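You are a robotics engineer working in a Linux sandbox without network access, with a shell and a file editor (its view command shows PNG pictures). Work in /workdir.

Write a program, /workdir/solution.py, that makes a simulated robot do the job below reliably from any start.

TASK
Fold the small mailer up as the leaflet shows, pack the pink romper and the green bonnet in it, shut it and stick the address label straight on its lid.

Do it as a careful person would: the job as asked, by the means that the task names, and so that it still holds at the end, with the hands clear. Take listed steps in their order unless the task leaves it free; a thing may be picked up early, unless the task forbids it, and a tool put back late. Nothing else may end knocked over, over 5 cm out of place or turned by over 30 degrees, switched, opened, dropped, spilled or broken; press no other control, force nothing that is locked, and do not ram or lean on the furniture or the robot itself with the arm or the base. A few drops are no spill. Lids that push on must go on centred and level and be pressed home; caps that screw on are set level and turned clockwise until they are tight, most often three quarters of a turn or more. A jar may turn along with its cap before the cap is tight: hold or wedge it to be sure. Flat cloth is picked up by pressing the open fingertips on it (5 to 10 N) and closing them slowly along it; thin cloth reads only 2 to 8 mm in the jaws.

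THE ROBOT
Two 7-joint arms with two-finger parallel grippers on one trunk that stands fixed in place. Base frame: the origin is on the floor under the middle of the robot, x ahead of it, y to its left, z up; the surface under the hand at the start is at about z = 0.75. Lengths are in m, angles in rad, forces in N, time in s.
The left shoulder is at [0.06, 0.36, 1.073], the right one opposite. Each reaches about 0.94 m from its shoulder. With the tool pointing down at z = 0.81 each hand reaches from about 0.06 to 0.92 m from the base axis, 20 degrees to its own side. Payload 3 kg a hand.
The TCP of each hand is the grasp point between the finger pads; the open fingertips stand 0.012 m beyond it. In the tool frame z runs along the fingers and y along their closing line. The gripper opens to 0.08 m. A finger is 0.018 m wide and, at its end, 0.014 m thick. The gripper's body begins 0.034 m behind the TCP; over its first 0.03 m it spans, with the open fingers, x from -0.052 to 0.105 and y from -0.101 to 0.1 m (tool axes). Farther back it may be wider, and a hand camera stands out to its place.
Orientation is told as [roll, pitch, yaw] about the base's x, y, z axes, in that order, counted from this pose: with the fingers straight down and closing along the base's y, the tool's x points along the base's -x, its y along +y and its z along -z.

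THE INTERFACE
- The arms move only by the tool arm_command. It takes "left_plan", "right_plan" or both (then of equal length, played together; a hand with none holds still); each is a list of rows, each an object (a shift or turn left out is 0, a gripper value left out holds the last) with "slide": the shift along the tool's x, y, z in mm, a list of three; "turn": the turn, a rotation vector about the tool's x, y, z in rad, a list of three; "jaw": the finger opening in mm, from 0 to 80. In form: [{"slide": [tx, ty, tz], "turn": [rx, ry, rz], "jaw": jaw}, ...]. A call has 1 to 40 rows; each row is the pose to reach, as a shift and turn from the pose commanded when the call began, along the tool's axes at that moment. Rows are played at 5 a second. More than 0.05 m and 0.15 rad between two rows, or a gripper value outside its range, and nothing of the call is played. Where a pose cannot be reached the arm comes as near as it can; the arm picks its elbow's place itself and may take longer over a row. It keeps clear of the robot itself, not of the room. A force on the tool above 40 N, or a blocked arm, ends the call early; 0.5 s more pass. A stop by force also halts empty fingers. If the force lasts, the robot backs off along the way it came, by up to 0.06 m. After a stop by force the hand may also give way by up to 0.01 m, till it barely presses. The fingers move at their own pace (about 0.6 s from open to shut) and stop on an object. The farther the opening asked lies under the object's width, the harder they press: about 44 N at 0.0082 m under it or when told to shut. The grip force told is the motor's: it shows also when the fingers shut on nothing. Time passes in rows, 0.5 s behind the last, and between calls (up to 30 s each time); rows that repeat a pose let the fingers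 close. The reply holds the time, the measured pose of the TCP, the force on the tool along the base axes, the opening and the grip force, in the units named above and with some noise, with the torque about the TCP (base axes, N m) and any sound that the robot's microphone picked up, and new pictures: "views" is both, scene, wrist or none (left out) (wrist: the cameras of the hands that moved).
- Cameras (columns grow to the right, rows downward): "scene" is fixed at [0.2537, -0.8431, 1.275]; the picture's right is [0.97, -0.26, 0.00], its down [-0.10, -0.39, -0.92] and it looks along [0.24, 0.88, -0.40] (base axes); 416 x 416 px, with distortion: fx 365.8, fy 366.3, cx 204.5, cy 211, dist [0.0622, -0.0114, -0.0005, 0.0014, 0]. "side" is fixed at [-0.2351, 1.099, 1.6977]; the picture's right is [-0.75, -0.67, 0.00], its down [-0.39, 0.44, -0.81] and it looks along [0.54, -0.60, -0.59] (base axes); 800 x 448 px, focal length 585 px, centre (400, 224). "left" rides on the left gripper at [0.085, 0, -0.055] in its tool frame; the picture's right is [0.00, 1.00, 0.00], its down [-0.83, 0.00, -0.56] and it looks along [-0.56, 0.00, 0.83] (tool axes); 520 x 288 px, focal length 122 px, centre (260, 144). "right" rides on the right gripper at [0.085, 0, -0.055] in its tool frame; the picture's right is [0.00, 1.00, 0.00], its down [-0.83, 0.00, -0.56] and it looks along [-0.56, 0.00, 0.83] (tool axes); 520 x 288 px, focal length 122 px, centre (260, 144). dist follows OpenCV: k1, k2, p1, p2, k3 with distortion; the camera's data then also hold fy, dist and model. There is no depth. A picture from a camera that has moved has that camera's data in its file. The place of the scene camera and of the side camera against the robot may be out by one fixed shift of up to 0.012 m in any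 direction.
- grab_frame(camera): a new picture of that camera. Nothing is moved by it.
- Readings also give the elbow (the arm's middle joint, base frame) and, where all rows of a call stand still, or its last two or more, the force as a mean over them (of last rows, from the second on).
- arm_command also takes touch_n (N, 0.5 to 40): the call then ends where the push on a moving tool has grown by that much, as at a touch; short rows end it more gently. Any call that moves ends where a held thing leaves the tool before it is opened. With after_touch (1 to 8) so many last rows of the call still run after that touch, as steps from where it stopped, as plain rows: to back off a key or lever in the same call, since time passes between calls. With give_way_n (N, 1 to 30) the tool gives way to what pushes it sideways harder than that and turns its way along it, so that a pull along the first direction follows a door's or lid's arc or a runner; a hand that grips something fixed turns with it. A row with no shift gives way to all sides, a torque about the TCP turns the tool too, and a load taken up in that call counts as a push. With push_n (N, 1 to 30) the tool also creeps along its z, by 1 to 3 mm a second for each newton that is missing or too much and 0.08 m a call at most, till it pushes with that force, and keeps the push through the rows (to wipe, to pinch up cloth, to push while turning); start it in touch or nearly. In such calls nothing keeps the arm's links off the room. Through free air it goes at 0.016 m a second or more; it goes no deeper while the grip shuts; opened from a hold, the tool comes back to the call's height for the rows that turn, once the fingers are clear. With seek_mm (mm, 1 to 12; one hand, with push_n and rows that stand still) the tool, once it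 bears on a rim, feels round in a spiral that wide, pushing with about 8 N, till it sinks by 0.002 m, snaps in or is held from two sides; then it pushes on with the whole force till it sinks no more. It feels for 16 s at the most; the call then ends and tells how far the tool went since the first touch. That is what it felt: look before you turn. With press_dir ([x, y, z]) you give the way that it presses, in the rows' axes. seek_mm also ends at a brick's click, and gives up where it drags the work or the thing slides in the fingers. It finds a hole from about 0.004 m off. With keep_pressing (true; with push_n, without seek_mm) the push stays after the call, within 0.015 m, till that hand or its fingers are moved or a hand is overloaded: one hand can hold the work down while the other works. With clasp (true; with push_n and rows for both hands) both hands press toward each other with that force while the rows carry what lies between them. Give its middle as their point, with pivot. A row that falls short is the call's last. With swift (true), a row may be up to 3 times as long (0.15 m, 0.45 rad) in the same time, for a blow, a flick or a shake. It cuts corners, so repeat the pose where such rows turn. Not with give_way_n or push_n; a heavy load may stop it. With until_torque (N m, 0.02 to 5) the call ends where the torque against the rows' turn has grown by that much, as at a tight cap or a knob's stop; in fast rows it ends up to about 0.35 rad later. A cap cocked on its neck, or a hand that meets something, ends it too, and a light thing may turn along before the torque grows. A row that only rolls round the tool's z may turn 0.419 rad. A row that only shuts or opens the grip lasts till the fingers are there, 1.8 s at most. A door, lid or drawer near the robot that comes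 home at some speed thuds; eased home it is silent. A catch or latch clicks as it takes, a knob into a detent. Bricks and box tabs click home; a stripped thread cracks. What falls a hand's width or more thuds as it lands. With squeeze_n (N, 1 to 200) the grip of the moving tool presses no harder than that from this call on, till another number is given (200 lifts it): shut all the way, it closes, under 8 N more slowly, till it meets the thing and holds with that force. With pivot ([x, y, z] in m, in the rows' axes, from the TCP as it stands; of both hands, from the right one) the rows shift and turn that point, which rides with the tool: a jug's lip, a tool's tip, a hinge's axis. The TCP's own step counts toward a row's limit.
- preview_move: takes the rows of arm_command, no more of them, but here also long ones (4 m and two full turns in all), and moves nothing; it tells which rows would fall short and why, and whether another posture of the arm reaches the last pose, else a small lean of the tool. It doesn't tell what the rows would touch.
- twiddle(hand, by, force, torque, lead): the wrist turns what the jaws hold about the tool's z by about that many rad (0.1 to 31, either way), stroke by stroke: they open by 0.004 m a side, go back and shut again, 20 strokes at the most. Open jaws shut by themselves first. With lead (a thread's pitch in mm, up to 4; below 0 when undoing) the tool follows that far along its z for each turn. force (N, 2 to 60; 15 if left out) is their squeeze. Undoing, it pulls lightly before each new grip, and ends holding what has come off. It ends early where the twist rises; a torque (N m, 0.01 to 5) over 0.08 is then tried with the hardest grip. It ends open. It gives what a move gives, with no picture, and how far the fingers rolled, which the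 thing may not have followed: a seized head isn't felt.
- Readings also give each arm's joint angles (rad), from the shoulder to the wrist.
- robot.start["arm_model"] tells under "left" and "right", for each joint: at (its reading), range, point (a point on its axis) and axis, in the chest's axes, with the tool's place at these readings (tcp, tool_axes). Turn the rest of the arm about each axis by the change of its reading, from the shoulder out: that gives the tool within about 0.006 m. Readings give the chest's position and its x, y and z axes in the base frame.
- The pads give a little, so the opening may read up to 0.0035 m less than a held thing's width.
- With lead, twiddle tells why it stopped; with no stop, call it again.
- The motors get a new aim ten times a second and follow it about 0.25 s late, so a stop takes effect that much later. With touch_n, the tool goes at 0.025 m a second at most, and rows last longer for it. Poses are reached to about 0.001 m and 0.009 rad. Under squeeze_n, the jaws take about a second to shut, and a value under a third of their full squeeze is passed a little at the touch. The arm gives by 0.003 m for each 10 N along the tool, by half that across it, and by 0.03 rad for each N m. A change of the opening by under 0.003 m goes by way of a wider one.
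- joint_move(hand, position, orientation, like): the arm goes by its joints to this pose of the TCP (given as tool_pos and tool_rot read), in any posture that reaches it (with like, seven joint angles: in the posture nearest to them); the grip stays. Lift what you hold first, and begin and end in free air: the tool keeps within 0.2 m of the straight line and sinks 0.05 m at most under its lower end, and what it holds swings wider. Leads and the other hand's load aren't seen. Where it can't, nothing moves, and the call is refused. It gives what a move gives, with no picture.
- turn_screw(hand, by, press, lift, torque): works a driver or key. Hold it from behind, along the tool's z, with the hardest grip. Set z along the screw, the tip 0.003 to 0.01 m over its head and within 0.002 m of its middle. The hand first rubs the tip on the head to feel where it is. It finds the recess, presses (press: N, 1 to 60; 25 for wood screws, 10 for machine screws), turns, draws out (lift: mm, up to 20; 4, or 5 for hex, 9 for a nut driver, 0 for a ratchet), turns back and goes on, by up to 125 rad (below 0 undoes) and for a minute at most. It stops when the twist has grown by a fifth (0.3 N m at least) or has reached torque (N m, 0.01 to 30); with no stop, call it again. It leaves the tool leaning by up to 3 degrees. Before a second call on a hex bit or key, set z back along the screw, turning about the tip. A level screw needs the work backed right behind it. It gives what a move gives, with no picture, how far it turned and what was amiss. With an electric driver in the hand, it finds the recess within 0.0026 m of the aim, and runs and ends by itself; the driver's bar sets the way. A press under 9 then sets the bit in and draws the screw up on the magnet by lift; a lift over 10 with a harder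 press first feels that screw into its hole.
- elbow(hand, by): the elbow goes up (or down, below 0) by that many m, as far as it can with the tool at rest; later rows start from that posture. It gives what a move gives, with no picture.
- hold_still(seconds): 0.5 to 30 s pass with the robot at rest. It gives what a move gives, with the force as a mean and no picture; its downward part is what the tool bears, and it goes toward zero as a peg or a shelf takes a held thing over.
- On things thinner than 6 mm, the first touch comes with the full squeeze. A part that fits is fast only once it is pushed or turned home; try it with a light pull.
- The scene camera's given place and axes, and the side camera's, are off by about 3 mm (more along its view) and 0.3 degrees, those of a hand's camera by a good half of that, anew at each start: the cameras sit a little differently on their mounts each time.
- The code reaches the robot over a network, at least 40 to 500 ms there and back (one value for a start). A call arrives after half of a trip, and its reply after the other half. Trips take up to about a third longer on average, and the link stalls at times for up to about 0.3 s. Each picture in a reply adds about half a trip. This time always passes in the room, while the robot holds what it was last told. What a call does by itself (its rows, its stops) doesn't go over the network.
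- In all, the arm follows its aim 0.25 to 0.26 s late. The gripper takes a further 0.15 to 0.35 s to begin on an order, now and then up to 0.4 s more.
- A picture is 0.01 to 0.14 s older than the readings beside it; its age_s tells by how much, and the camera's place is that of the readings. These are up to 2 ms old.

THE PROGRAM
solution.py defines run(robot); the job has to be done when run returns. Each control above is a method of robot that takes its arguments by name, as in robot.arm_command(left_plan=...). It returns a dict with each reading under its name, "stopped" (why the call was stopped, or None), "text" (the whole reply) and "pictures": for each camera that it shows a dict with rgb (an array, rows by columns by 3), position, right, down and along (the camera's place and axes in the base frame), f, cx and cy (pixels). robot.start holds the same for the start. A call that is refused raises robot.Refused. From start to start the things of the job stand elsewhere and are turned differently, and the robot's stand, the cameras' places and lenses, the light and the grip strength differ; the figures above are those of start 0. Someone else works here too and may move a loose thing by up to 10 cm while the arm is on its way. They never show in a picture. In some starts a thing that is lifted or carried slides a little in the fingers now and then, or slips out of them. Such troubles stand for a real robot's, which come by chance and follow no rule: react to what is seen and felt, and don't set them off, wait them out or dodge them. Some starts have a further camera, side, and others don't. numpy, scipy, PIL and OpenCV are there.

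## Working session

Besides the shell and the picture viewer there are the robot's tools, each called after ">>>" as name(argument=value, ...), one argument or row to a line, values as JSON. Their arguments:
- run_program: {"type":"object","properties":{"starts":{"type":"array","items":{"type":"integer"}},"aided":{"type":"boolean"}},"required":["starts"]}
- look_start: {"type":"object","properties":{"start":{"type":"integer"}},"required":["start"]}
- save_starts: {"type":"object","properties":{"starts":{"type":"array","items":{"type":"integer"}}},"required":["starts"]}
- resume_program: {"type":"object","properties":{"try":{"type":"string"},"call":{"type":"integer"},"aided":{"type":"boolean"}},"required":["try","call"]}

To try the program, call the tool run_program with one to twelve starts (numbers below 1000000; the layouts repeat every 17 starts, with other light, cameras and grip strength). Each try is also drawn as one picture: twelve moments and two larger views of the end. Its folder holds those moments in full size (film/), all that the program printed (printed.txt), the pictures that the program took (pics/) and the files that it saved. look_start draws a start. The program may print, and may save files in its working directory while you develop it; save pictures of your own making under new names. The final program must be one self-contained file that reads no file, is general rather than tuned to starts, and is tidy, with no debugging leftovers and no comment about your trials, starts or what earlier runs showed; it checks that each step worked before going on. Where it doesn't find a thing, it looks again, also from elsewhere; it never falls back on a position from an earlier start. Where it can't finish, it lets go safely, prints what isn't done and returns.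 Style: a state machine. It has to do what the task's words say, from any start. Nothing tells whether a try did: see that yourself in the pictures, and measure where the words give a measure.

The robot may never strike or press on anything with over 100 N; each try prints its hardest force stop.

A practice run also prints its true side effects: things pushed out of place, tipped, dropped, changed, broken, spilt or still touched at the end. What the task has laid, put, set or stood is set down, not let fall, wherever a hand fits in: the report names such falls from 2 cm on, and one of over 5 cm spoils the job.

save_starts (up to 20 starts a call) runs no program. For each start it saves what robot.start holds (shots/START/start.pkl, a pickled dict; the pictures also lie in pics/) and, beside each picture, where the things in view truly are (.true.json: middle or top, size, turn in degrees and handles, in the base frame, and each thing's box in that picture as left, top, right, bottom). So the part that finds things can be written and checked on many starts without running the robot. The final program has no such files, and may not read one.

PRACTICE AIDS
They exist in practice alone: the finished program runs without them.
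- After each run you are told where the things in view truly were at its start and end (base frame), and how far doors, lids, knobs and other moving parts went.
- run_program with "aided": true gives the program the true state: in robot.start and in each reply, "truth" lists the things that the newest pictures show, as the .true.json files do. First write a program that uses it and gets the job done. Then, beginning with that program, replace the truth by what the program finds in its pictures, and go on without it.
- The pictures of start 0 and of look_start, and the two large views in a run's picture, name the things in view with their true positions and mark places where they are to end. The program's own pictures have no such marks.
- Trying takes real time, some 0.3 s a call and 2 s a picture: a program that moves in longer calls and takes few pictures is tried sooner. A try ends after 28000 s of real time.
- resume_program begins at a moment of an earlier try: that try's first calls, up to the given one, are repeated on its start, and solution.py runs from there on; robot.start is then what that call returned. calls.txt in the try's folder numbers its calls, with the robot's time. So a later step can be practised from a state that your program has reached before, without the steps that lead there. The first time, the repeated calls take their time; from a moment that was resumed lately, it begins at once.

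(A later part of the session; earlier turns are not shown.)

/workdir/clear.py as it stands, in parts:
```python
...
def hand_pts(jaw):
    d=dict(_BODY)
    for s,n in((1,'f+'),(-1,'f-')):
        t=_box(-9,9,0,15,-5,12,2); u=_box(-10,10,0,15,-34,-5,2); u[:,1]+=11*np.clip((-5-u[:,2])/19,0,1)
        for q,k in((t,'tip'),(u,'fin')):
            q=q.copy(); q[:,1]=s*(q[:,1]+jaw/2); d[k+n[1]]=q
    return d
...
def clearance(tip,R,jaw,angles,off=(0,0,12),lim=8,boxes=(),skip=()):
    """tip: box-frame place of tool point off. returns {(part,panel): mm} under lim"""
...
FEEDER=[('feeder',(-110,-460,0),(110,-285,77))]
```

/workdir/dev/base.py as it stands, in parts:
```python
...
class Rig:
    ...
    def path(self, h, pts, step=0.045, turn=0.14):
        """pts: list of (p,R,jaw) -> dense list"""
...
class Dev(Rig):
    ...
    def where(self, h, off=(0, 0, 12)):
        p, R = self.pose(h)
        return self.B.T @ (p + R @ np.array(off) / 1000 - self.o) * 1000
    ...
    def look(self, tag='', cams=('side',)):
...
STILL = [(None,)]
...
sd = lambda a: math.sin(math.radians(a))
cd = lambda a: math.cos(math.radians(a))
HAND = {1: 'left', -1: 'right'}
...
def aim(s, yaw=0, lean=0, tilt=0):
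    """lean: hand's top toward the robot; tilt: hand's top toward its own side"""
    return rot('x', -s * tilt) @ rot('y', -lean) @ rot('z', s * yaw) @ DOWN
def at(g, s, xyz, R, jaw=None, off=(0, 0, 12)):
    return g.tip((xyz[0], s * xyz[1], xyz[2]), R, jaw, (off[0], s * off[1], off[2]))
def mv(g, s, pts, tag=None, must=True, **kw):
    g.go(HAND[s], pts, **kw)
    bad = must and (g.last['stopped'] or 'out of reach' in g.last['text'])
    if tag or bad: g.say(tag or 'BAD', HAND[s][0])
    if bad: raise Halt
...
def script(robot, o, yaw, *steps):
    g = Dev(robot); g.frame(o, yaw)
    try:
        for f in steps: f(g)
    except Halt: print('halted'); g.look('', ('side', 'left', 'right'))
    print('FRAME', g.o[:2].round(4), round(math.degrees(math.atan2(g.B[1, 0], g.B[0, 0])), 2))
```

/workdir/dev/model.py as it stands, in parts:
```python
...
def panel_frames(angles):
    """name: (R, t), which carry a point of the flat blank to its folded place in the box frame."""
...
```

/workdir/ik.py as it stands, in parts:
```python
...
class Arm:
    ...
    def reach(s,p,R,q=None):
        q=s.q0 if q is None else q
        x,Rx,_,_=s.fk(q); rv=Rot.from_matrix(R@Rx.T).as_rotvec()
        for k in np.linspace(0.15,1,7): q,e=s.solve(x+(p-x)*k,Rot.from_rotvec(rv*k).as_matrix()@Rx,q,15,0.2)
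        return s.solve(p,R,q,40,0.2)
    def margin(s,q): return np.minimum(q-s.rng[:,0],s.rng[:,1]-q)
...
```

```bash
cd /workdir && cat clear.py ik.py; tail -3 runs/033_start9/calls.txt
```

```text
exec(open('/workdir/dev/base.py').read()); exec(open('/workdir/dev/model.py').read())
def _box(x0,x1,y0,y1,z0,z1,s=4):
    ax=[np.linspace(a,b,max(2,int(abs(b-a)/s)+1)) for a,b in ((x0,x1),(y0,y1),(z0,z1))]
    G=np.stack(np.meshgrid(*ax,indexing='ij'),-1); m=np.ones(G.shape[:3],bool); m[1:-1,1:-1,1:-1]=False
    return G[m]
def _cyl(r,z0,z1):
    a,z=np.meshgrid(np.linspace(0,6.283,50),np.arange(z0,z1,6.)); return np.stack([r*np.cos(a),r*np.sin(a),z],-1).reshape(-1,3)
_palm=_box(-1,1,-101,101,-105,-34,0.2)[::1] if False else None
def _mk():
    p=_box(-20,20,-101,101,-105,-34); p[:,0]*=1+0.55*np.clip((-34-p[:,2])/60,0,1)*(1-0.8*(np.abs(p[:,1])/101)**1)
    cam=_box(-15,15,-15,15,-14,14)@rot('y',-34).T+[95,0,-66]
    rod=np.linspace([35,0,-92],[85,0,-72],20); rod=np.vstack([rod+[0,a,b] for a in(-4,4) for b in(-4,4)])
    pil=_box(30,98,-22,22,-140,-108)@rot('z',-135).T
    return dict(palm=p,blk=_box(-52,-30,-18,18,-79,-42),cam=np.vstack([cam,rod]),l7=_cyl(45,-155,-105),pilot=pil,l6=_cyl(55,-290,-155))
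_BODY=_mk()
def hand_pts(jaw):
    d=dict(_BODY)
    for s,n in((1,'f+'),(-1,'f-')):
        t=_box(-9,9,0,15,-5,12,2); u=_box(-10,10,0,15,-34,-5,2); u[:,1]+=11*np.clip((-5-u[:,2])/19,0,1)
        for q,k in((t,'tip'),(u,'fin')):
            q=q.copy(); q[:,1]=s*(q[:,1]+jaw/2); d[k+n[1]]=q
    return d
def poly_d(P,poly):
    A=np.array(poly,float); Bv=np.roll(A,-1,0); E=Bv-A; D=P[:,None,:]-A
    t=np.clip((D*E).sum(-1)/(E*E).sum(-1),0,1); d=np.linalg.norm(D-t[...,None]*E,axis=-1).min(1)
    c=((A[:,1]>P[:,None,1])!=(Bv[:,1]>P[:,None,1]))&(P[:,None,0]<A[:,0]+(P[:,None,1]-A[:,1])*E[:,0]/np.where(E[:,1]==0,1e-9,E[:,1]))
    return np.where(c.sum(1)%2==1,0,d)
def clearance(tip,R,jaw,angles,off=(0,0,12),lim=8,boxes=(),skip=()):
    """tip: box-frame place of tool point off. returns {(part,panel): mm} under lim"""
    F=panel_frames(angles); out={}
    for n,q in hand_pts(jaw).items():
        W=(q-np.array(off))@R.T+np.array(tip)
        if W[:,2].min()<lim and n[:3]!='tip': out[(n,'table')]=W[:,2].min()
        for bn,lo,hi in boxes:
            d=np.linalg.norm(np.maximum(0,np.maximum(np.array(lo)-W,W-np.array(hi))),axis=1).min()
            if d<lim+8: out[(n,bn)]=d
        for pn,(Rp,t) in F.items():
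            if pn in skip: continue
            L=(W-t)@Rp; dz=np.maximum(0,np.abs(L[:,2]-1.25)-1.25); m=dz<lim
            if not m.any(): continue
            d=np.hypot(poly_d(L[m,:2],PANELS[pn][3]),dz[m]).min()
            if d<lim: out[(n,pn)]=d
    return out
def show(tag,*a,**k):
    print(tag,' '.join('%s/%s:%.0f'%(p[0],p[1].replace(' ','_'),d) for p,d in sorted(clearance(*a,**k).items(),key=lambda x:x[1])))
FEEDER=[('feeder',(-110,-460,0),(110,-285,77))]
import pickle, json
exec(open('/workdir/clear.py').read())
class Arm:
    def __init__(s,start,h):
        m=start['arm_model'][h]; s.h=h
        J=m['joints'] if 'joints' in m else m
        s.at=np.array(J['at'] if isinstance(J,dict) else [j['at'] for j in J]); g=lambda k: np.array(J[k] if isinstance(J,dict) else [j[k] for j in J],float)
        s.rng=g('range'); s.pt=g('point'); s.ax=g('axis'); s.tcp=np.array(m['tcp']); s.R0=np.array(m['tool_axes']).T
        s.c=np.array(start['chest position']); s.C=np.array(start['chest axes']).T
        s.q0=np.array(start[h+'_joint angles'])
    def fk(s,q):
        R=np.eye(3); t=np.zeros(3); P=[];A=[]
        for i in range(7):
            P.append(R@s.pt[i]+t); A.append(R@s.ax[i])
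            a=s.ax[i]; th=q[i]-s.at[i]; K=np.array([[0,-a[2],a[1]],[a[2],0,-a[0]],[-a[1],a[0],0]]); r=np.eye(3)+math.sin(th)*K+(1-math.cos(th))*K@K
            t=R@(s.pt[i]-r@s.pt[i])+t; R=R@r
        return s.C@(R@s.tcp+t)+s.c, s.C@R@s.R0, np.array(P)@s.C.T+s.c, np.array(A)@s.C.T
    def solve(s,p,R,q,it=60,centre=0.0):
        q=q.copy(); mid=s.rng.mean(1); half=(s.rng[:,1]-s.rng[:,0])/2
        for k in range(it):
            x,Rx,P,A=s.fk(q); e=np.r_[p-x,0.3*Rot.from_matrix(R@Rx.T).as_rotvec()]
            if np.linalg.norm(e)<2e-4 and k>3: break
            J=np.vstack([np.cross(A,x-P).T,0.3*A.T]); u=(q-mid)/half
            W=np.ones(7)
            for _ in range(2):
                Jw=J*W; Ji=Jw.T@np.linalg.inv(Jw@Jw.T+1e-4*np.eye(6)); dq=W*(Ji@e)+W*((np.eye(7)-Ji@Jw)@(-centre*u**5*(k<it//2)))
                W=np.where(((q+dq>s.rng[:,1]-0.03)&(dq>0))|((q+dq<s.rng[:,0]+0.03)&(dq<0)),0.02,W)
            q=np.clip(q+dq*min(1,0.3/max(1e-9,np.abs(dq).max())),s.rng[:,0]+0.02,s.rng[:,1]-0.02)
        return q,np.linalg.norm(e)*1000
    def reach(s,p,R,q=None):
        q=s.q0 if q is None else q
        x,Rx,_,_=s.fk(q); rv=Rot.from_matrix(R@Rx.T).as_rotvec()
        for k in np.linspace(0.15,1,7): q,e=s.solve(x+(p-x)*k,Rot.from_rotvec(rv*k).as_matrix()@Rx,q,15,0.2)
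        return s.solve(p,R,q,40,0.2)
    def margin(s,q): return np.minimum(q-s.rng[:,0],s.rng[:,1]-q)
def start(n): return pickle.load(open('/workdir/shots/%d/start.pkl'%n,'rb'))
def truths(n):
    T={}
    for c in ('scene','side','left','right'):
        try: T.update({t['name']:t for t in json.load(open('/workdir/shots/%d/pics/000_%s.true.json'%(n,c)))['things']})
        except FileNotFoundError: pass
    return T
_S=start(9); ARM={1:Arm(_S,'left'),-1:Arm(_S,'right')}
LAY=[(0.285,0.1),(0.34,-0.1),(0.435,-0.05),(0.49,-0.1),(0.54,-0.05)]
def feas(tag,s,xyz,R,off=(0,0,12)):
    out=[]
    for x,y in LAY:
        p=np.array([x,y,0.75])+np.array([xyz[0],s*xyz[1],xyz[2]])/1000-R@np.array([off[0],s*off[1],off[2]])/1000
        q,e=ARM[s].reach(p,R); m=ARM[s].margin(q)
        out.append('X%.0f(q%d)'%(e,m.argmin()+1) if e>1 else 'ok%.2f(q%d)'%(m.min(),m.argmin()+1))
    print(tag,HAND[s][0],' '.join(out))
def swivel(a,q):
    _,_,P,_=a.fk(q); S,E,W=P[0],P[3],P[4]; u=(W-S)/np.linalg.norm(W-S); up=np.array([0,0,1.])-u*u[2]; up/=np.linalg.norm(up); out=np.cross(up,u)*(1 if a.h=='left' else -1)
    return math.degrees(math.atan2((E-S)@out,(E-S)@up))
def solve_sw(a,p,R,sw,q=None):
    q=np.array([-1.0,0.6,1.5,2.3,-0.6,1.0,0.3]) if q is None else q.copy()
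    for k in range(60):
        x,Rx,P,A=a.fk(q); s0=swivel(a,q); e=np.r_[p-x,0.3*Rot.from_matrix(R@Rx.T).as_rotvec(),0.2*math.radians(sw-s0)]
        if np.linalg.norm(e)<1e-4: break
        J=np.vstack([np.cross(A,x-P).T,0.3*A.T,[0.2*math.radians(swivel(a,q+1e-4*d)-s0)/1e-4 for d in np.eye(7)]])
        dq=J.T@np.linalg.solve(J@J.T+1e-5*np.eye(7),e); q=np.clip(q+dq*min(1,0.25/np.abs(dq).max()),a.rng[:,0]+.02,a.rng[:,1]-.02)
    return q,np.linalg.norm(e)*1000
127 188.4 s arm_command
128 188.6 s grab_frame
129 188.9 s grab_frame
```

```bash
cd /workdir && cat > dev/e11.py <<'EOF'
def run(robot):
    script(robot,(0.5455,-0.0405),0.3,resync,fin)
def resync(g):
    g.jaw['left']=0; g.cmd['left']=(g.cmd['left'][0]+[0,0,-0.003],g.cmd['left'][1])
def fin(g,s=-1):
    def push(a,d,r=217.5):
        return at(g,s,(48.5+r*cd(a)+1.25*sd(a),50,1.25+r*sd(a)-1.25*cd(a)),aim(s),0,(9,0,12-d))
    cams=(HAND[s],'scene')
    mv(g,s,[at(g,s,(0,160,260),aim(s),0),at(g,s,(190,80,260),aim(s),0),push(55,20)],squeeze_n=200)
    for A in ((60,66,70),(75,),(80,),(85,),(90,),(96,),(102,)):
        mv(g,s,[push(a,20) for a in A]+STILL*2,'d%d'%A[-1],step=0.015); T=g.look('',cams)
        if T.get('lid',{'now':0})['now']>14: break
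    mv(g,s,[push(a,20) for a in (85,70,55)],step=0.03); g.look('rest',cams)
EOF
cat dev/base.py dev/steps.py dev/e11.py > solution.py
```

```text
(no output)
```

>>> resume_program(
  try="033_start9",
  call=129,
  aided=true,
)

```text
start 9: the program ran to its end; ended at 204 s after 16 calls; force stops 0; side effects: order box front is still touched; picture: runs/034_start9/film.png
truly, at the start (base frame, m): small mailer middle [0.488, -0.049, 0.751], turned -91.0 degrees; pink romper middle [0.526, 0.274, 0.758], turned 7.0 degrees; small mailer inside top [0.492, -0.049, 0.753], turned -91.0 degrees; green bonnet middle [0.495, 0.393, 0.759], turned 9.0 degrees; address label middle [0.458, -0.452, 0.825], turned -81.0 degrees; small mailer left inner wall middle [0.492, 0.158, 0.751], turned to -0.0 degrees (shut 90.0, open 0.0); small mailer left wall top middle [0.491, 0.123, 0.751], turned to -0.0 degrees (shut 90.0, open 0.0); small mailer left outer wall middle [0.49, 0.087, 0.751], turned to -0.0 degrees (shut 90.0, open 0.0); small mailer left back ear middle [0.57, 0.071, 0.751], turned to 0.0 degrees (shut 90.0, open 0.0); small mailer right back ear middle [0.565, -0.171, 0.751], turned to 0.0 degrees (shut 90.0, open 0.0); small mailer right lid wing middle [0.646, -0.167, 0.751], turned to 0.0 degrees (shut 90.0, open 0.0); small mailer left front ear middle [0.411, 0.074, 0.751], turned to -0.0 degrees (shut 90.0, open 0.0); small mailer right wall top middle [0.485, -0.221, 0.751], turned to -0.0 degrees (shut 90.0, open 0.0); small mailer right inner wall middle [0.484, -0.256, 0.751], turned to -0.0 degrees (shut 90.0, open 0.0); small mailer right outer wall middle [0.485, -0.185, 0.751], turned to -0.0 degrees (shut 90.0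, open 0.0); small mailer left lid wing middle [0.65, 0.064, 0.751], turned to 0.0 degrees (shut 90.0, open 0.0)
truly, at the end (base frame, m): small mailer middle [0.546, -0.041, 0.752], turned -90.0 degrees; small mailer inside top [0.55, -0.041, 0.753], turned -90.0 degrees; green bonnet middle [0.495, 0.393, 0.759], turned 9.0 degrees; address label middle [0.458, -0.452, 0.825], turned -81.0 degrees; small mailer left front ear middle [0.497, 0.08, 0.782], turned to -0.7 degrees (shut 90.0, open 0.0); small mailer front wall middle [0.498, -0.041, 0.784], turned to 91.0 degrees (shut 90.0, open 0.0); small mailer left outer wall middle [0.546, 0.095, 0.752], turned to 0.7 degrees (shut 90.0, open 0.0); small mailer tuck flap middle [0.647, -0.041, 0.932], turned to 1.4 degrees (shut 90.0, open 0.0); small mailer left back ear middle [0.604, 0.08, 0.782], turned to -0.9 degrees (shut 90.0, open 0.0); small mailer left wall top middle [0.545, 0.131, 0.753], turned to 1.1 degrees (shut 90.0, open 0.0); small mailer lid middle [0.628, -0.041, 0.859], turned to 2.5 degrees (shut 90.0, open 0.0); small mailer back wall middle [0.605, -0.041, 0.783], turned to 71.3 degrees (shut 90.0, open 0.0); small mailer right lid wing middle [0.622, -0.156, 0.86], turned to 14.6 degrees (shut 90.0, open 0.0); small mailer left lid wing middle [0.627, 0.075, 0.859], turned to 0.0 degrees (shut 90.0, open 0.0); small mailer left inner wall middle [0.545, 0.166, 0.754], turned to 1.2 degrees (shut 90.0, open 0.0); small mailer right front ear middle [0.52, -0.141, 0.782], turned to 89.4 degrees (shut 90.0, open 0.0)
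truly, parts that move: small mailer left inner wall turns from 90 (shut) to 0 (open) degrees: -0 at the start, -0 to 1.2 on the way, 1.2 at the end; small mailer left wall top turns from 90 (shut) to 0 (open) degrees: -0 at the start, -0 to 1.2 on the way, 1.1 at the end; small mailer left outer wall turns from 90 (shut) to 0 (open) degrees: -0 at the start, -0 to 0.8 on the way, 0.7 at the end; small mailer left back ear turns from 90 (shut) to 0 (open) degrees: 0 at the start, -1 to 0 on the way, -0.9 at the end; small mailer right back ear turns from 90 (shut) to 0 (open) degrees: 0 at the start, 0 to 89.6 on the way, 89.2 at the end; small mailer right lid wing turns from 90 (shut) to 0 (open) degrees: 0 at the start, 0 to 14.7 on the way, 14.6 at the end; small mailer left front ear turns from 90 (shut) to 0 (open) degrees: -0 at the start, -0.7 to -0 on the way, -0.7 at the end; small mailer right wall top turns from 90 (shut) to 0 (open) degrees: -0 at the start, -0 to 97.5 on the way, 89 at the end
d70 t=194 r(134.4 -49.7 185.3) F(0.7 1.0 -0.4) w0.1 g27
  LOOK  bw=68 fw=90 lbe=-1 lfe=-1 liw=1 low=1 lwt=1 l=2 rlw=15 tf=1 box[0.0, -1.0, 2.0] yaw0 tilt0
d75 t=196 r(115.9 -49.8 190.9) F(0.6 0.4 0.6) w0.1 g27
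  LOOK  bw=71 fw=90 lbe=-1 lfe=-1 liw=1 low=1 lwt=1 l=5 rfe=89 rlw=15 tf=2 box[0.0, -1.0, 2.0] yaw0 tilt0
d80 t=199 r(96.8 -50.5 195.6) F(1.5 -1.1 0.0) w0.1 g27
  LOOK  bw=71 fw=91 lbe=-1 lfe=-1 liw=1 low=1 lwt=1 l=10 rfe=89 rlw=15 tf=3 box[0.0, -1.0, 2.0] yaw0 tilt1
d85 t=201 r(79.1 -50.0 198.0) F(2.0 0.3 -0.4) w0.1 g27
  LOOK  bw=72 fw=91 lbe=-1 lfe=-1 liw=1 low=1 lwt=1 l=15 rlw=15 rwt=89 tf=5 box[0.0, -1.0, 3.0] yaw0 tilt2
  LOOK rest bw=71 fw=91 lbe=-1 lfe=-1 liw=1 low=1 lwt=1 l=2 rfe=89 rlw=15 tf=1 box[0.0, -1.0, 2.0] yaw0 tilt1
FRAME [ 0.5455 -0.0405] 0.3
```

```bash
cd /workdir && cat > t5.py <<'EOF'
exec(open('/workdir/ik.py').read())
import itertools
s=-1
def ang(th): return {'front':90,'back':th,'right outer':90,'right top':90,'right inner':90,'right front ear':90,'right back ear':90,'right wing':0}
res=[]
for yaw,lean,tilt,jaw in itertools.product((90,-90,60,120,-60,-120,180,150),(-10,-25,-40),(35,50,65),(0,80)):
    R=aim(s,yaw,lean,tilt)
    worst=99; 
    for th in (62,90):
        n=np.array([sd(th),0,-cd(th)])
        H=hand_pts(jaw); q=np.vstack([H['tip+'],H['tip-']]); q=q[q[:,2]>11]; W=q@R.T; k=(W@n).argmin(); off=q[k]
        tip=np.array([48.5+50*cd(th),s*85,1.25+50*sd(th)])+1.25*n
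        c=clearance(tip,R,jaw,ang(th),off,lim=25,boxes=FEEDER)
        c={k:v for k,v in c.items() if not (k[0][:3] in('tip','fin') and k[1] in('back','right back ear','right outer','right top','lid','right inner'))}
        w=min(c.values()) if c else 25
        if w<worst: worst=w; why=min(c,key=c.get) if c else None
        if worst<3: break
    res.append((worst,yaw,lean,tilt,jaw,why,off))
res.sort(key=lambda r:-r[0])
for r in res[:14]:
    print(np.round(r[0]),r[1:6],r[6].round()); 
    R=aim(s,*r[1:4]); p=np.array([0.545,-0.04,0.75])+np.array([72,-85,45])/1000-R@r[6]/1000
    q,e=ARM[s].reach(p,R); print('    ik',round(e,1),ARM[s].margin(q).min().round(2),q.round(2))
EOF
time python3 t5.py
```

```text
0.0 (60, -25, 65, 80, ('palm', 'right wing')) [  9. -55.  12.]
    ik 0.0 0.7 [-0.02  1.03  0.2   1.36  0.9   1.43  0.43]
0.0 (90, -10, 35, 0, ('palm', 'right wing')) [  9. -15.  12.]
    ik 0.0 0.97 [0.17 0.68 0.07 1.86 0.83 0.84 1.11]
0.0 (90, -10, 35, 80, ('palm', 'right wing')) [  9. -55.  12.]
    ik 0.0 0.92 [0.18 0.78 0.05 1.69 0.79 0.9  1.16]
0.0 (90, -10, 50, 0, ('palm', 'right wing')) [  9. -15.  12.]
    ik 0.0 0.99 [0.05 0.74 0.14 1.83 1.03 0.98 0.87]
0.0 (90, -10, 50, 80, ('palm', 'right wing')) [  9. -55.  12.]
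    ik 0.0 0.89 [0.06 0.84 0.13 1.66 0.98 1.02 0.94]
0.0 (90, -10, 65, 0, ('palm', 'right wing')) [  9. -15.  12.]
    ik 0.0 0.9 [-0.04  0.83  0.17  1.77  1.16  1.17  0.69]
0.0 (90, -10, 65, 80, ('palm', 'right wing')) [  9. -55.  12.]
    ik 0.0 0.8 [-0.03  0.93  0.17  1.6   1.12  1.19  0.77]
0.0 (90, -25, 35, 0, ('palm', 'right wing')) [  9. -15.  12.]
    ik 0.0 0.86 [0.19 0.82 0.01 1.61 0.68 1.2  1.22]
0.0 (90, -25, 35, 80, ('palm', 'right wing')) [  9. -55.  12.]
    ik 0.0 0.77 [0.2  0.95 0.01 1.4  0.67 1.26 1.27]
0.0 (90, -25, 50, 0, ('palm', 'right wing')) [  9. -15.  12.]
    ik 0.0 0.85 [0.08 0.88 0.08 1.58 0.83 1.29 1.01]
0.0 (90, -25, 50, 80, ('palm', 'right wing')) [  9. -55.  12.]
    ik 0.0 0.72 [0.09 1.01 0.08 1.37 0.81 1.34 1.08]
0.0 (90, -25, 65, 0, ('palm', 'right wing')) [  9. -15.  12.]
    ik 0.0 0.76 [-0.    0.97  0.13  1.52  0.95  1.42  0.84]
0.0 (-90, -10, 35, 0, ('palm', 'right wing')) [-9. 15. 12.]
    ik 0.0 1.01 [-0.09  0.71  0.37  1.88  0.6   0.74 -1.91]
0.0 (-90, -10, 35, 80, ('palm', 'right wing')) [-9. 55. 12.]
    ik 0.0 0.91 [-0.1   0.82  0.38  1.72  0.5   0.79 -1.83]
real	0m5.746s
user	0m5.539s
sys	0m0.096s
```

```bash
cd /workdir && cat runs/020_start9/printed.txt | cut -c1-170 | tail -30; echo; cat runs/024_start9/printed.txt | cut -c1-170 | tail -14; tail -22 runs/024_start9/calls.txt | tr '\n' ';'; echo; cat runs/030_start9/printed.txt | cut -c1-170
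```

```text
pin t=47 r(7.3 -49.6 7.3) F(-5.9 -2.2 21.3) w79.6 g0
top140 t=51 l(-16.3 104.5 37.3) F(-2.6 -0.4 4.7) w79.8 g0
  LOOK  fw=136 lfe=-4 rfe=-4 box[1.0, 1.0, 1.0] yaw-1 tilt0
  LOOK rest fw=72 lfe=-1 rfe=-1 box[1.0, 1.0, 1.0] yaw-1 tilt0
  LOOK 6s fw=72 lfe=-1 rfe=-1 box[1.0, 1.0, 1.0] yaw-1 tilt0
top140 t=65 l(-16.2 104.7 36.6) F(-4.2 0.6 4.5) w79.7 g0
  LOOK  fw=137 lfe=-3 rfe=-4 box[1.0, 1.0, 1.0] yaw-2 tilt0
held t=91 l(-15.5 104.7 36.6) F(-2.7 0.4 3.4) w79.7 g0
held t=116 l(-15.3 104.8 36.6) F(-2.1 -0.4 4.9) w79.7 g0
  LOOK rest fw=81 lfe=-1 rfe=-1 box[2.0, 1.0, 1.0] yaw-2 tilt0
  LOOK 6s fw=81 lfe=-1 rfe=-1 box[2.0, 1.0, 1.0] yaw-2 tilt0
top140 t=129 l(-16.6 104.9 36.6) F(-2.5 0.7 3.6) w79.9 g0
  LOOK  fw=136 lfe=-2 rfe=-2 box[2.0, 1.0, 1.0] yaw-2 tilt0
  LOOK rest fw=81 lfe=-1 rfe=-1 box[2.0, 1.0, 1.0] yaw-2 tilt0
  LOOK 6s fw=81 lfe=-1 rfe=-1 box[2.0, 1.0, 1.0] yaw-2 tilt0
unpin off [-0.9  0.3 -8.2]
SHORT ['left hand out of reach, approached as far as the arm can: row 2 (row 2: joint 1 at its end (1 is at the shoulder); short by 0.021 m and 0.0 rad)']
BAD t=143 l(-121.1 148.7 124.4) F(1.1 0.0 -0.2) w79.9 g0 r(6.8 -50.8 95.5) F(0.4 -0.5 -1.3) w80.2 g0
halted
  LOOK  fw=81 lfe=-1 rfe=-1 box[2.0, 1.0, 2.0] yaw-2 tilt0
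FRAME [ 0.4332 -0.048 ] -1.0

  LOOK free bw=28 fw=72 lfe=-1 rfe=-1 box[7.0, 0.0, 25.0] yaw-2 tilt29
  frame 0.4391 -0.0470 -1.7 n=9
pin t=67 l(0.8 191.2 5.1) F(-5.2 0.8 22.1) w65.6 g0
d84 t=71 r(81.6 -50.2 199.3) F(1.3 0.9 2.9) w0.0 g20
  LOOK  bw=74 lfe=-1 liw=1 low=-2 l=10 tf=4 box[-4.0, -0.0, 2.0] yaw-4 tilt0
d138 t=76 r(-87.3 -50.8 133.4) F(0.5 -0.7 -0.2) w0.0 g20
  LOOK  fw=72 lfe=-1 liw=1 lwt=-1 l=8 rfe=-1 tf=2 box[-4.0, -0.0, 2.0] yaw-4 tilt0
d142 t=78 r(-96.2 -50.0 123.2) F(1.1 0.7 0.3) w0.0 g20
  LOOK  fw=72 lbe=-1 lfe=-1 liw=1 lwt=-1 l=8 rfe=-1 tf=2 box[-4.0, -0.0, 2.0] yaw-4 tilt0
d146 t=80 r(-104.0 -50.5 112.2) F(1.3 0.8 0.5) w0.0 g19
  LOOK  fw=72 lbe=-3 lfe=-1 l=12 rfe=-1 tf=2 box[-4.0, -0.0, 2.0] yaw-4 tilt0
  LOOK rest bw=76 fw=72 lbe=-1 lfe=-1 liw=1 l=1 tf=2 box[-4.0, -0.0, 2.0] yaw-4 tilt0
  frame 0.4351 -0.0470 -3.7 n=6
FRAME [ 0.4351 -0.047 ] -3.67
33 56.6 s arm_command;34 58.0 s arm_command;35 59.3 s arm_command;36 59.5 s grab_frame;37 59.9 s grab_frame;38 63.7 s arm_command;39 65.4 s arm_command;40 67.2 s arm_command;41 71.4 s arm_command;42 71.7 s grab_frame;43 75.5 s arm_command;44 75.7 s grab_frame;45 76.0 s grab_frame;46 77.7 s arm_command;47 77.9 s grab_frame;48 78.2 s grab_frame;49 79.8 s arm_command;50 80.1 s grab_frame;51 80.4 s grab_frame;52 84.2 s arm_command;53 84.5 s grab_frame;54 84.8 s grab_frame;
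in t=147 r(0.4 -215.9 76.2) F(-0.0 -0.4 0.5) w0.1 g22
  LOOK  bw=66 fw=67 lbe=-1 lfe=-1 liw=4 low=3 lwt=5 rbe=58 rfe=74 riw=2 row=4 rwt=2 box[-2.0, 4.0, 45.0] yaw0 tilt17
down t=150 l(-57.2 69.3 38.4) F(-1.9 2.8 12.9) w3.1 g39 r(1.0 -189.6 75.6) F(1.1 -0.8 -0.1) w0.1 g21
  LOOK  bw=65 fw=78 lbe=-1 lfe=-1 liw=1 low=1 lwt=1 rbe=60 rfe=74 riw=7 rlw=15 row=40 rwt=8 box[-1.0, -2.0, 2.0] yaw0 tilt0
f60 t=153 r(0.6 -169.1 95.1) F(0.4 -0.4 -0.7) w0.1 g21
  LOOK  bw=63 fw=77 lbe=-1 lfe=-1 low=1 lwt=1 rbe=70 rfe=78 riw=6 rlw=15 row=55 rwt=7 box[-1.0, -2.0, 2.0] yaw0 tilt0
f90 t=158 r(0.3 -120.2 122.4) F(-0.0 -0.9 -0.1) w0.1 g21
  LOOK  bw=62 fw=81 lbe=-1 lfe=-1 low=1 lwt=1 rbe=86 rfe=88 riw=7 rlw=15 row=84 rwt=8 box[-1.0, -2.0, 4.0] yaw0 tilt3
i45 t=164 r(0.2 -113.1 109.3) F(1.9 -1.4 0.0) w70.1 g0
  LOOK  bw=62 fw=77 lbe=-1 lfe=-1 low=1 lwt=1 rbe=96 rfe=104 riw=13 rlw=15 row=93 rwt=29 box[-1.0, -2.0, 2.0] yaw0 tilt0
i90 t=167 r(0.5 -88.4 72.1) F(-0.1 -0.4 1.0) w70.1 g0
  LOOK  bw=62 fw=77 lfe=-1 low=1 lwt=1 rbe=92 rfe=96 riw=17 rlw=15 row=91 rwt=70 box[-1.0, -2.0, 1.0] yaw0 tilt0
i135 t=172 r(0.6 -84.7 28.7) F(-0.6 -0.5 1.0) w47.3 g1
  LOOK  bw=62 fw=77 lbe=-1 lfe=-1 low=1 lwt=1 rbe=92 rfe=99 riw=68 rlw=15 row=92 rwt=76 box[-1.0, -2.0, 2.0] yaw0 tilt0
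j34 t=174 r(0.6 -90.0 28.6) F(0.9 -0.5 -0.3) w33.8 g2
  LOOK  bw=62 fw=77 lbe=-1 lfe=-1 low=1 lwt=1 rbe=89 rfe=92 riw=73 rlw=15 row=89 rwt=76 box[-1.0, -2.0, 2.0] yaw0 tilt0
j22 t=177 r(0.5 -96.4 28.4) F(1.2 -2.5 0.1) w21.2 g3
  LOOK  bw=62 fw=77 lbe=-1 lfe=-1 low=1 lwt=1 rbe=89 rfe=91 riw=91 rlw=15 row=90 rwt=73 box[-1.0, -2.0, 2.0] yaw0 tilt0
j14 t=179 r(0.3 -99.5 28.7) F(-0.1 1.2 0.7) w17.2 g0 STOP row 4 (right hand): the held thing left the tool; the commanded pose is now the measured one
halted
  LOOK  bw=62 fw=77 lbe=-1 lfe=-1 low=1 lwt=1 rbe=89 rfe=89 riw=104 rlw=15 row=90 rwt=71 box[-1.0, -2.0, 2.0] yaw0 tilt0
FRAME [ 0.546 -0.039] 0.5
```

```bash
cd /workdir && cat > dev/e12.py <<'EOF'
def run(robot):
    script(robot,(0.435,-0.047),-3.0,fin)
def fin(g,s=-1):
    g.jaw['right']=0
    def push(a,d,r=217.5):
        return at(g,s,(48.5+r*cd(a)+1.25*sd(a),50,1.25+r*sd(a)-1.25*cd(a)),aim(s),0,(9,0,12-d))
    for n in (1,1,2,4):
        for k in range(n): g.last=g.robot.hold_still(seconds=30)
        mv(g,s,[push(a,0,196) for a in (130,115,100,88,76)],step=0.04); mv(g,s,STILL*2,'rest'); g.look('rest',('right','left'))
        mv(g,s,[push(a,0,196) for a in (88,100,115,130,140,144)],step=0.03)
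EOF
cat dev/base.py dev/steps.py dev/e12.py > solution.py
```

```text
(no output)
```

>>> resume_program(
  try="024_start9",
  call=49,
  aided=true,
)

```text
start 9: the program ran to its end; ended at 355 s after 28 calls; force stops 0; side effects: order box flap is still touched; order box left inner is still touched; picture: runs/035_start9/film.png
truly, at the start (base frame, m): small mailer middle [0.488, -0.049, 0.751], turned -91.0 degrees; pink romper middle [0.526, 0.274, 0.758], turned 7.0 degrees; small mailer inside top [0.492, -0.049, 0.753], turned -91.0 degrees; green bonnet middle [0.495, 0.393, 0.759], turned 9.0 degrees; address label middle [0.458, -0.452, 0.825], turned -81.0 degrees; small mailer left inner wall middle [0.492, 0.158, 0.751], turned to -0.0 degrees (shut 90.0, open 0.0); small mailer left wall top middle [0.491, 0.123, 0.751], turned to -0.0 degrees (shut 90.0, open 0.0); small mailer left outer wall middle [0.49, 0.087, 0.751], turned to -0.0 degrees (shut 90.0, open 0.0); small mailer left back ear middle [0.57, 0.071, 0.751], turned to 0.0 degrees (shut 90.0, open 0.0); small mailer right back ear middle [0.565, -0.171, 0.751], turned to 0.0 degrees (shut 90.0, open 0.0); small mailer right lid wing middle [0.646, -0.167, 0.751], turned to 0.0 degrees (shut 90.0, open 0.0); small mailer left front ear middle [0.411, 0.074, 0.751], turned to -0.0 degrees (shut 90.0, open 0.0); small mailer right wall top middle [0.485, -0.221, 0.751], turned to -0.0 degrees (shut 90.0, open 0.0); small mailer right inner wall middle [0.484, -0.256, 0.751], turned to -0.0 degrees (shut 90.0, open 0.0); small mailer right outer wall middle [0.485, -0.185, 0.751], turned to -0.0 degrees (shut 90.0, open 0.0); small mailer left lid wing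 middle [0.65, 0.064, 0.751], turned to 0.0 degrees (shut 90.0, open 0.0)
truly, at the end (base frame, m): small mailer middle [0.435, -0.047, 0.752], turned -94.0 degrees; pink romper middle [0.526, 0.274, 0.758], turned 7.0 degrees; small mailer inside top [0.439, -0.047, 0.753], turned -94.0 degrees; green bonnet middle [0.495, 0.393, 0.759], turned 9.0 degrees; address label middle [0.458, -0.452, 0.825], turned -81.0 degrees; small mailer left inner wall middle [0.449, 0.16, 0.751], turned to 0.8 degrees (shut 90.0, open 0.0); small mailer left wall top middle [0.447, 0.125, 0.751], turned to -0.6 degrees (shut 90.0, open 0.0); small mailer tuck flap middle [0.333, -0.04, 0.861], turned to 2.2 degrees (shut 90.0, open 0.0); small mailer left outer wall middle [0.444, 0.089, 0.752], turned to -0.2 degrees (shut 90.0, open 0.0); small mailer left back ear middle [0.47, 0.072, 0.774], turned to -2.3 degrees (shut 90.0, open 0.0); small mailer left front ear middle [0.385, 0.078, 0.781], turned to -0.8 degrees (shut 90.0, open 0.0); small mailer lid middle [0.397, -0.044, 0.821], turned to 11.0 degrees (shut 90.0, open 0.0); small mailer left lid wing middle [0.405, 0.071, 0.821], turned to 0.1 degrees (shut 90.0, open 0.0); small mailer right lid wing middle [0.39, -0.16, 0.821], turned to 0.3 degrees (shut 90.0, open 0.0); small mailer front wall middle [0.377, -0.043, 0.782], turned to 71.2 degrees (shut 90.0, open 0.0); small mailer right front ear middle [0.369, -0.164, 0.781], turned to -0.8 degrees (shut 90.0, open 0.0)
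truly, parts that move: small mailer left inner wall turns from 90 (shut) to 0 (open) degrees: -0 at the start, -0.3 to 1 on the way, 0.8 at the end; small mailer left wall top turns from 90 (shut) to 0 (open) degrees: -0 at the start, -0.7 to 0.4 on the way, -0.6 at the end; small mailer left outer wall turns from 90 (shut) to 0 (open) degrees: -0 at the start, -1.7 to 0.1 on the way, -0.2 at the end; small mailer left back ear turns from 90 (shut) to 0 (open) degrees: 0 at the start, -3.8 to 0.1 on the way, -2.3 at the end; small mailer right back ear turns from 90 (shut) to 0 (open) degrees: 0 at the start, -1.2 to 0.3 on the way, -1.2 at the end; small mailer right lid wing turns from 90 (shut) to 0 (open) degrees: 0 at the start, 0 to 0.4 on the way, 0.3 at the end; small mailer left front ear turns from 90 (shut) to 0 (open) degrees: -0 at the start, -3.2 to -0 on the way, -0.8 at the end; small mailer right wall top turns from 90 (shut) to 0 (open) degrees: -0 at the start, -0 to -0 on the way, -0 at the end
rest t=114 r(105.0 -49.1 190.5) F(0.1 0.4 -0.3) w0.2 g19
  LOOK rest bw=80 lbe=-1 lfe=-1 liw=1 l=1 rbe=-1 tf=2 box[0.0, 0.0, 2.0] yaw-4 tilt0
rest t=153 r(105.4 -49.7 190.0) F(-0.5 -0.7 0.1) w0.2 g20
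  LOOK rest bw=80 lbe=-1 lfe=-1 liw=1 lwt=-1 l=1 rbe=-1 tf=2 box[0.0, 0.0, 2.0] yaw-4 tilt0
rest t=222 r(105.1 -49.7 191.3) F(0.8 -0.1 -0.4) w0.2 g20
  LOOK rest bw=80 lbe=-1 lfe=-1 liw=1 l=1 rbe=-1 tf=2 box[0.0, 0.0, 2.0] yaw-4 tilt0
rest t=352 r(105.6 -49.9 189.9) F(-0.4 0.5 -0.3) w0.2 g20
  LOOK rest bw=80 lbe=-1 lfe=-1 liw=1 l=1 rbe=-1 tf=2 box[0.0, 0.0, 2.0] yaw-4 tilt0
FRAME [ 0.435 -0.047] -3.0
```

```bash
cd /workdir && cat > t6.py <<'EOF'
exec(open('/workdir/ik.py').read())
import itertools,sys
s=-1
def ear_frame(th,e,w=1):
    # outer-face normal and point function in the box frame (right side)
    F=panel_frames({'back':th,'right back ear':e})['right back ear']
    return (lambda r,q: F[0]@np.array([48.5+r,s*(100+q),0])+F[1]), -F[0][:,2]
HP={j:hand_pts(j) for j in (0,30,60,80)}
for j in HP:
    for k in HP[j]:
        if k[:3] not in('tip','fin'): HP[j][k]=HP[j][k][::3]
hand_pts=lambda j: HP[j]
def test(th,e,R,jaw,fing,r,q):
    P,n=ear_frame(th,e)
    C=np.array([(x,fing*y,12) for x in(-9,9) for y in(jaw/2+(1.3 if jaw else 0),jaw/2+15)]+([(x,-fing*15,12) for x in(-9,9)] if jaw==0 else []))
    off=C[((C@R.T)@n).argmin()]
    A={'front':78,'back':th,'right back ear':e,'right front ear':78}
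    c=clearance(P(r,q),R,jaw,A,off,lim=14,boxes=FEEDER)
    nm='+' if fing>0 else '-'
    c={k:v for k,v in c.items() if not (k[1]=='right back ear' and k[0][:3] in('tip','fin') and (jaw==0 or k[0][3]==nm))}
    return (min(c.values()),min(c,key=c.get)) if c else (14,None)
stage=sys.argv[1]
E={'2':(60,100,136),'1':(0,30,62)}[stage]
res=[]
grid=itertools.product((-45,-30,-15,0,15,30),(10,20,30),(0,15,30,45),(0,60,80)) if stage=='2' else itertools.product((0,30,60,90,120,180,-60,-90),(-15,0,15,30),(30,45),(0,80))
for yaw,lean,tilt,jaw in grid:
    R=aim(s,yaw,lean,tilt)
    for fing in ((1,-1) if jaw else (1,)):
        worst=99; sol=[]
        for e in E[::-1]:
            b=max(((min((test(th,e,R,jaw,fing,r,q) for th in (78,88)),key=lambda t:t[0]),r,q) for r,q in ((30,30),(42,30),(30,38),(42,38))),key=lambda t:t[0][0])
            sol.append((e,round(b[0][0]),b[0][1],b[1],b[2])); worst=min(worst,b[0][0])
            if worst<3: break
        res.append((worst,yaw,lean,tilt,jaw,fing,sol))
res.sort(key=lambda r:-r[0])
for r in res[:10]: print(round(r[0],1),r[1:])
EOF
(time python3 t6.py 2 > v/o2.txt) 2>&1 | grep real & (time python3 t6.py 1 > v/o1.txt) 2>&1 | grep real; wait; cut -c1-220 v/o2.txt; echo; cut -c1-220 v/o1.txt
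```

```text
real	0m25.883s
real	0m42.416s
12.4 (-30, 20, 30, 80, -1, [(136, 13, ('tip-', 'back'), 42, 30), (100, 12, ('fin-', 'right front ear'), 42, 30), (60, 14, ('blk', 'right wing'), 42, 38)])
10.1 (15, 20, 0, 80, 1, [(136, 14, None, 42, 38), (100, 12, ('blk', 'right wing'), 30, 38), (60, 10, ('palm', 'feeder'), 42, 38)])
9.8 (-30, 20, 45, 80, -1, [(136, 10, ('palm', 'right front ear'), 42, 30), (100, 12, ('fin-', 'right front ear'), 42, 30), (60, 14, ('blk', 'right wing'), 42, 38)])
8.9 (-30, 20, 30, 60, -1, [(136, 13, ('blk', 'lid'), 42, 30), (100, 12, ('fin-', 'right front ear'), 42, 30), (60, 9, ('blk', 'right wing'), 42, 38)])
8.8 (-30, 20, 45, 60, -1, [(136, 9, ('palm', 'right front ear'), 42, 30), (100, 12, ('fin-', 'right front ear'), 42, 30), (60, 9, ('blk', 'right wing'), 42, 38)])
8.5 (15, 20, 0, 60, 1, [(136, 14, None, 42, 38), (100, 8, ('blk', 'right wing'), 30, 38), (60, 12, ('palm', 'lid'), 42, 38)])
8.0 (-45, 10, 45, 80, -1, [(136, 9, ('tip+', 'front'), 42, 38), (100, 8, ('tip+', 'front'), 42, 30), (60, 10, ('tip+', 'front'), 42, 30)])
7.8 (-45, 10, 45, 60, -1, [(136, 9, ('palm', 'right wing'), 42, 38), (100, 14, None, 42, 30), (60, 8, ('fin+', 'right front ear'), 42, 30)])
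7.7 (15, 30, 0, 80, 1, [(136, 8, ('palm', 'right front ear'), 42, 30), (100, 14, None, 42, 38), (60, 13, ('palm', 'feeder'), 42, 30)])
7.5 (15, 30, 0, 60, 1, [(136, 8, ('palm', 'right front ear'), 42, 30), (100, 14, None, 42, 38), (60, 20, ('palm', 'feeder'), 30, 30)])

9.2 (90, 30, 45, 0, 1, [(62, 21, ('pilot', 'feeder'), 30, 38), (30, 14, ('pilot', 'feeder'), 42, 30), (0, 9, ('cam', 'right wing'), 42, 30)])
7.3 (120, 30, 30, 80, -1, [(62, 7, ('cam', 'right wing'), 42, 38), (30, 14, None, 42, 38), (0, 13, ('palm', 'right wing'), 30, 38)])
6.1 (-90, 0, 45, 80, -1, [(62, 6, ('cam', 'right inner'), 42, 38), (30, 8, ('cam', 'table'), 42, 30), (0, 6, ('cam', 'table'), 42, 30)])
5.8 (120, 30, 45, 0, 1, [(62, 6, ('palm', 'front'), 42, 38), (30, 10, ('palm', 'right front ear'), 42, 38), (0, 10, ('palm', 'feeder'), 42, 38)])
5.1 (120, 0, 45, 80, -1, [(62, 6, ('fin+', 'table'), 42, 38), (30, 11, ('palm', 'right wing'), 42, 38), (0, 5, ('palm', 'right wing'), 42, 38)])
5.0 (120, 15, 30, 80, -1, [(62, 5, ('cam', 'right wing'), 42, 30), (30, 7, ('cam', 'right wing'), 30, 38), (0, 5, ('palm', 'right wing'), 30, 38)])
3.7 (90, 15, 45, 80, 1, [(62, 4, ('tip-', 'right front ear'), 30, 38), (30, 6, ('tip-', 'right front ear'), 42, 30), (0, 4, ('pilot', 'feeder'), 42, 30)])
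3.0 (90, 15, 45, 80, -1, [(62, 3, ('pilot', 'feeder'), 42, 30)])
2.8 (180, 30, 30, 80, 1, [(62, 14, ('blk', 'right front ear'), 42, 38), (30, 3, ('tip-', 'lid'), 42, 38)])
2.7 (30, 30, 30, 0, 1, [(62, 3, ('palm', 'table'), 42, 38)])
```

```bash
cd /workdir && cat > t7.py <<'EOF'
src=open('/workdir/t6.py').read().split("stage=sys.argv")[0]; exec(src)
FEEDER[:]=[('feeder',(-110,-460,0),(110,-320,77))]
jaw,fing=int(sys.argv[1]),int(sys.argv[2])
E=(0,20,40,60,80,100,120,136)
G=list(itertools.product(range(-30,121,15),(10,20,30,40),(0,15,30,45)))
C=np.zeros((len(E),len(G))); W={}
for i,e in enumerate(E):
    for k,o in enumerate(G):
        R=aim(s,*o); best=(-1,None)
        for r,q in ((40,34),(28,37)):
            t=test(88,e,R,jaw,fing,r,q)
            if t[0]>2: t=min(t,test(78,e,R,jaw,fing,r,q),key=lambda t:t[0])
            if t[0]>best[0]: best=t+(r,q)
            if best[0]>11: break
        C[i,k]=best[0]; W[i,k]=best
Ga=np.array(G); D=np.abs(Ga[:,None]-Ga[None]); ok=(D[...,0]<=30)&(D[...,1]<=10)&(D[...,2]<=15)
cost=np.maximum(0,12-C)**2; acc=cost[0]; bp=[]
for i in range(1,len(E)):
    M=acc[:,None]+np.where(ok,D.sum(-1)*0.15,1e9); bp.append(M.argmin(0)); acc=M.min(0)+cost[i]
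k=acc.argmin(); path=[k]
for b in bp[::-1]: k=b[k]; path.append(k)
print('jaw',jaw,fing,acc.min())
for i,k in enumerate(path[::-1]): print(E[i],G[k],round(W[i,k][0]),W[i,k][1:])
EOF
python3 t7.py 0 1 > v/o1.txt & python3 t7.py 80 1 > v/o2.txt; wait; python3 t7.py 80 -1 > v/o3.txt & python3 t7.py 30 1 > v/o4.txt; wait; cat v/o[1-4].txt
```

```text
jaw 0 1 36.17895740239339
0 (0, 40, 30) 9 (('palm', 'table'), 40, 34)
20 (0, 30, 30) 13 (('palm', 'right wing'), 40, 34)
40 (0, 30, 30) 14 (('blk', 'right wing'), 40, 34)
60 (0, 40, 15) 14 (None, 40, 34)
80 (0, 40, 15) 14 (None, 40, 34)
100 (0, 40, 15) 12 (('cam', 'front'), 40, 34)
120 (-15, 30, 0) 9 (('palm', 'front'), 40, 34)
136 (-15, 30, 0) 9 (('blk', 'right wing'), 40, 34)
jaw 80 1 11.012433245445628
0 (0, 40, 0) 10 (('fin+', 'right wing'), 28, 37)
20 (0, 40, 0) 14 (None, 40, 34)
40 (0, 40, 0) 14 (None, 40, 34)
60 (0, 40, 0) 14 (None, 40, 34)
80 (0, 40, 0) 14 (None, 40, 34)
100 (15, 30, 0) 14 (None, 40, 34)
120 (15, 20, 0) 14 (('palm', 'right front ear'), 40, 34)
136 (15, 20, 0) 14 (('blk', 'right wing'), 40, 34)
jaw 80 -1 77.75173507902146
0 (-30, 40, 30) 4 (('blk', 'right wing'), 40, 34)
20 (-30, 40, 30) 14 (None, 40, 34)
40 (-30, 30, 30) 14 (('blk', 'right wing'), 40, 34)
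60 (-30, 20, 30) 13 (('blk', 'right wing'), 28, 37)
80 (-30, 10, 30) 13 (('tip-', 'right front ear'), 40, 34)
100 (-30, 10, 30) 11 (('fin-', 'right front ear'), 40, 34)
120 (-30, 10, 30) 14 (None, 40, 34)
136 (-30, 20, 30) 12 (('palm', 'right front ear'), 40, 34)
jaw 30 1 13.192480300337476
0 (0, 40, 15) 10 (('palm', 'right wing'), 40, 34)
20 (0, 40, 15) 14 (None, 40, 34)
40 (0, 40, 15) 14 (None, 40, 34)
60 (0, 40, 15) 14 (None, 40, 34)
80 (0, 40, 15) 14 (None, 40, 34)
100 (0, 40, 15) 12 (('palm', 'right front ear'), 40, 34)
120 (-15, 30, 0) 12 (('blk', 'right wing'), 40, 34)
136 (0, 30, 0) 12 (('palm', 'right front ear'), 40, 34)
```

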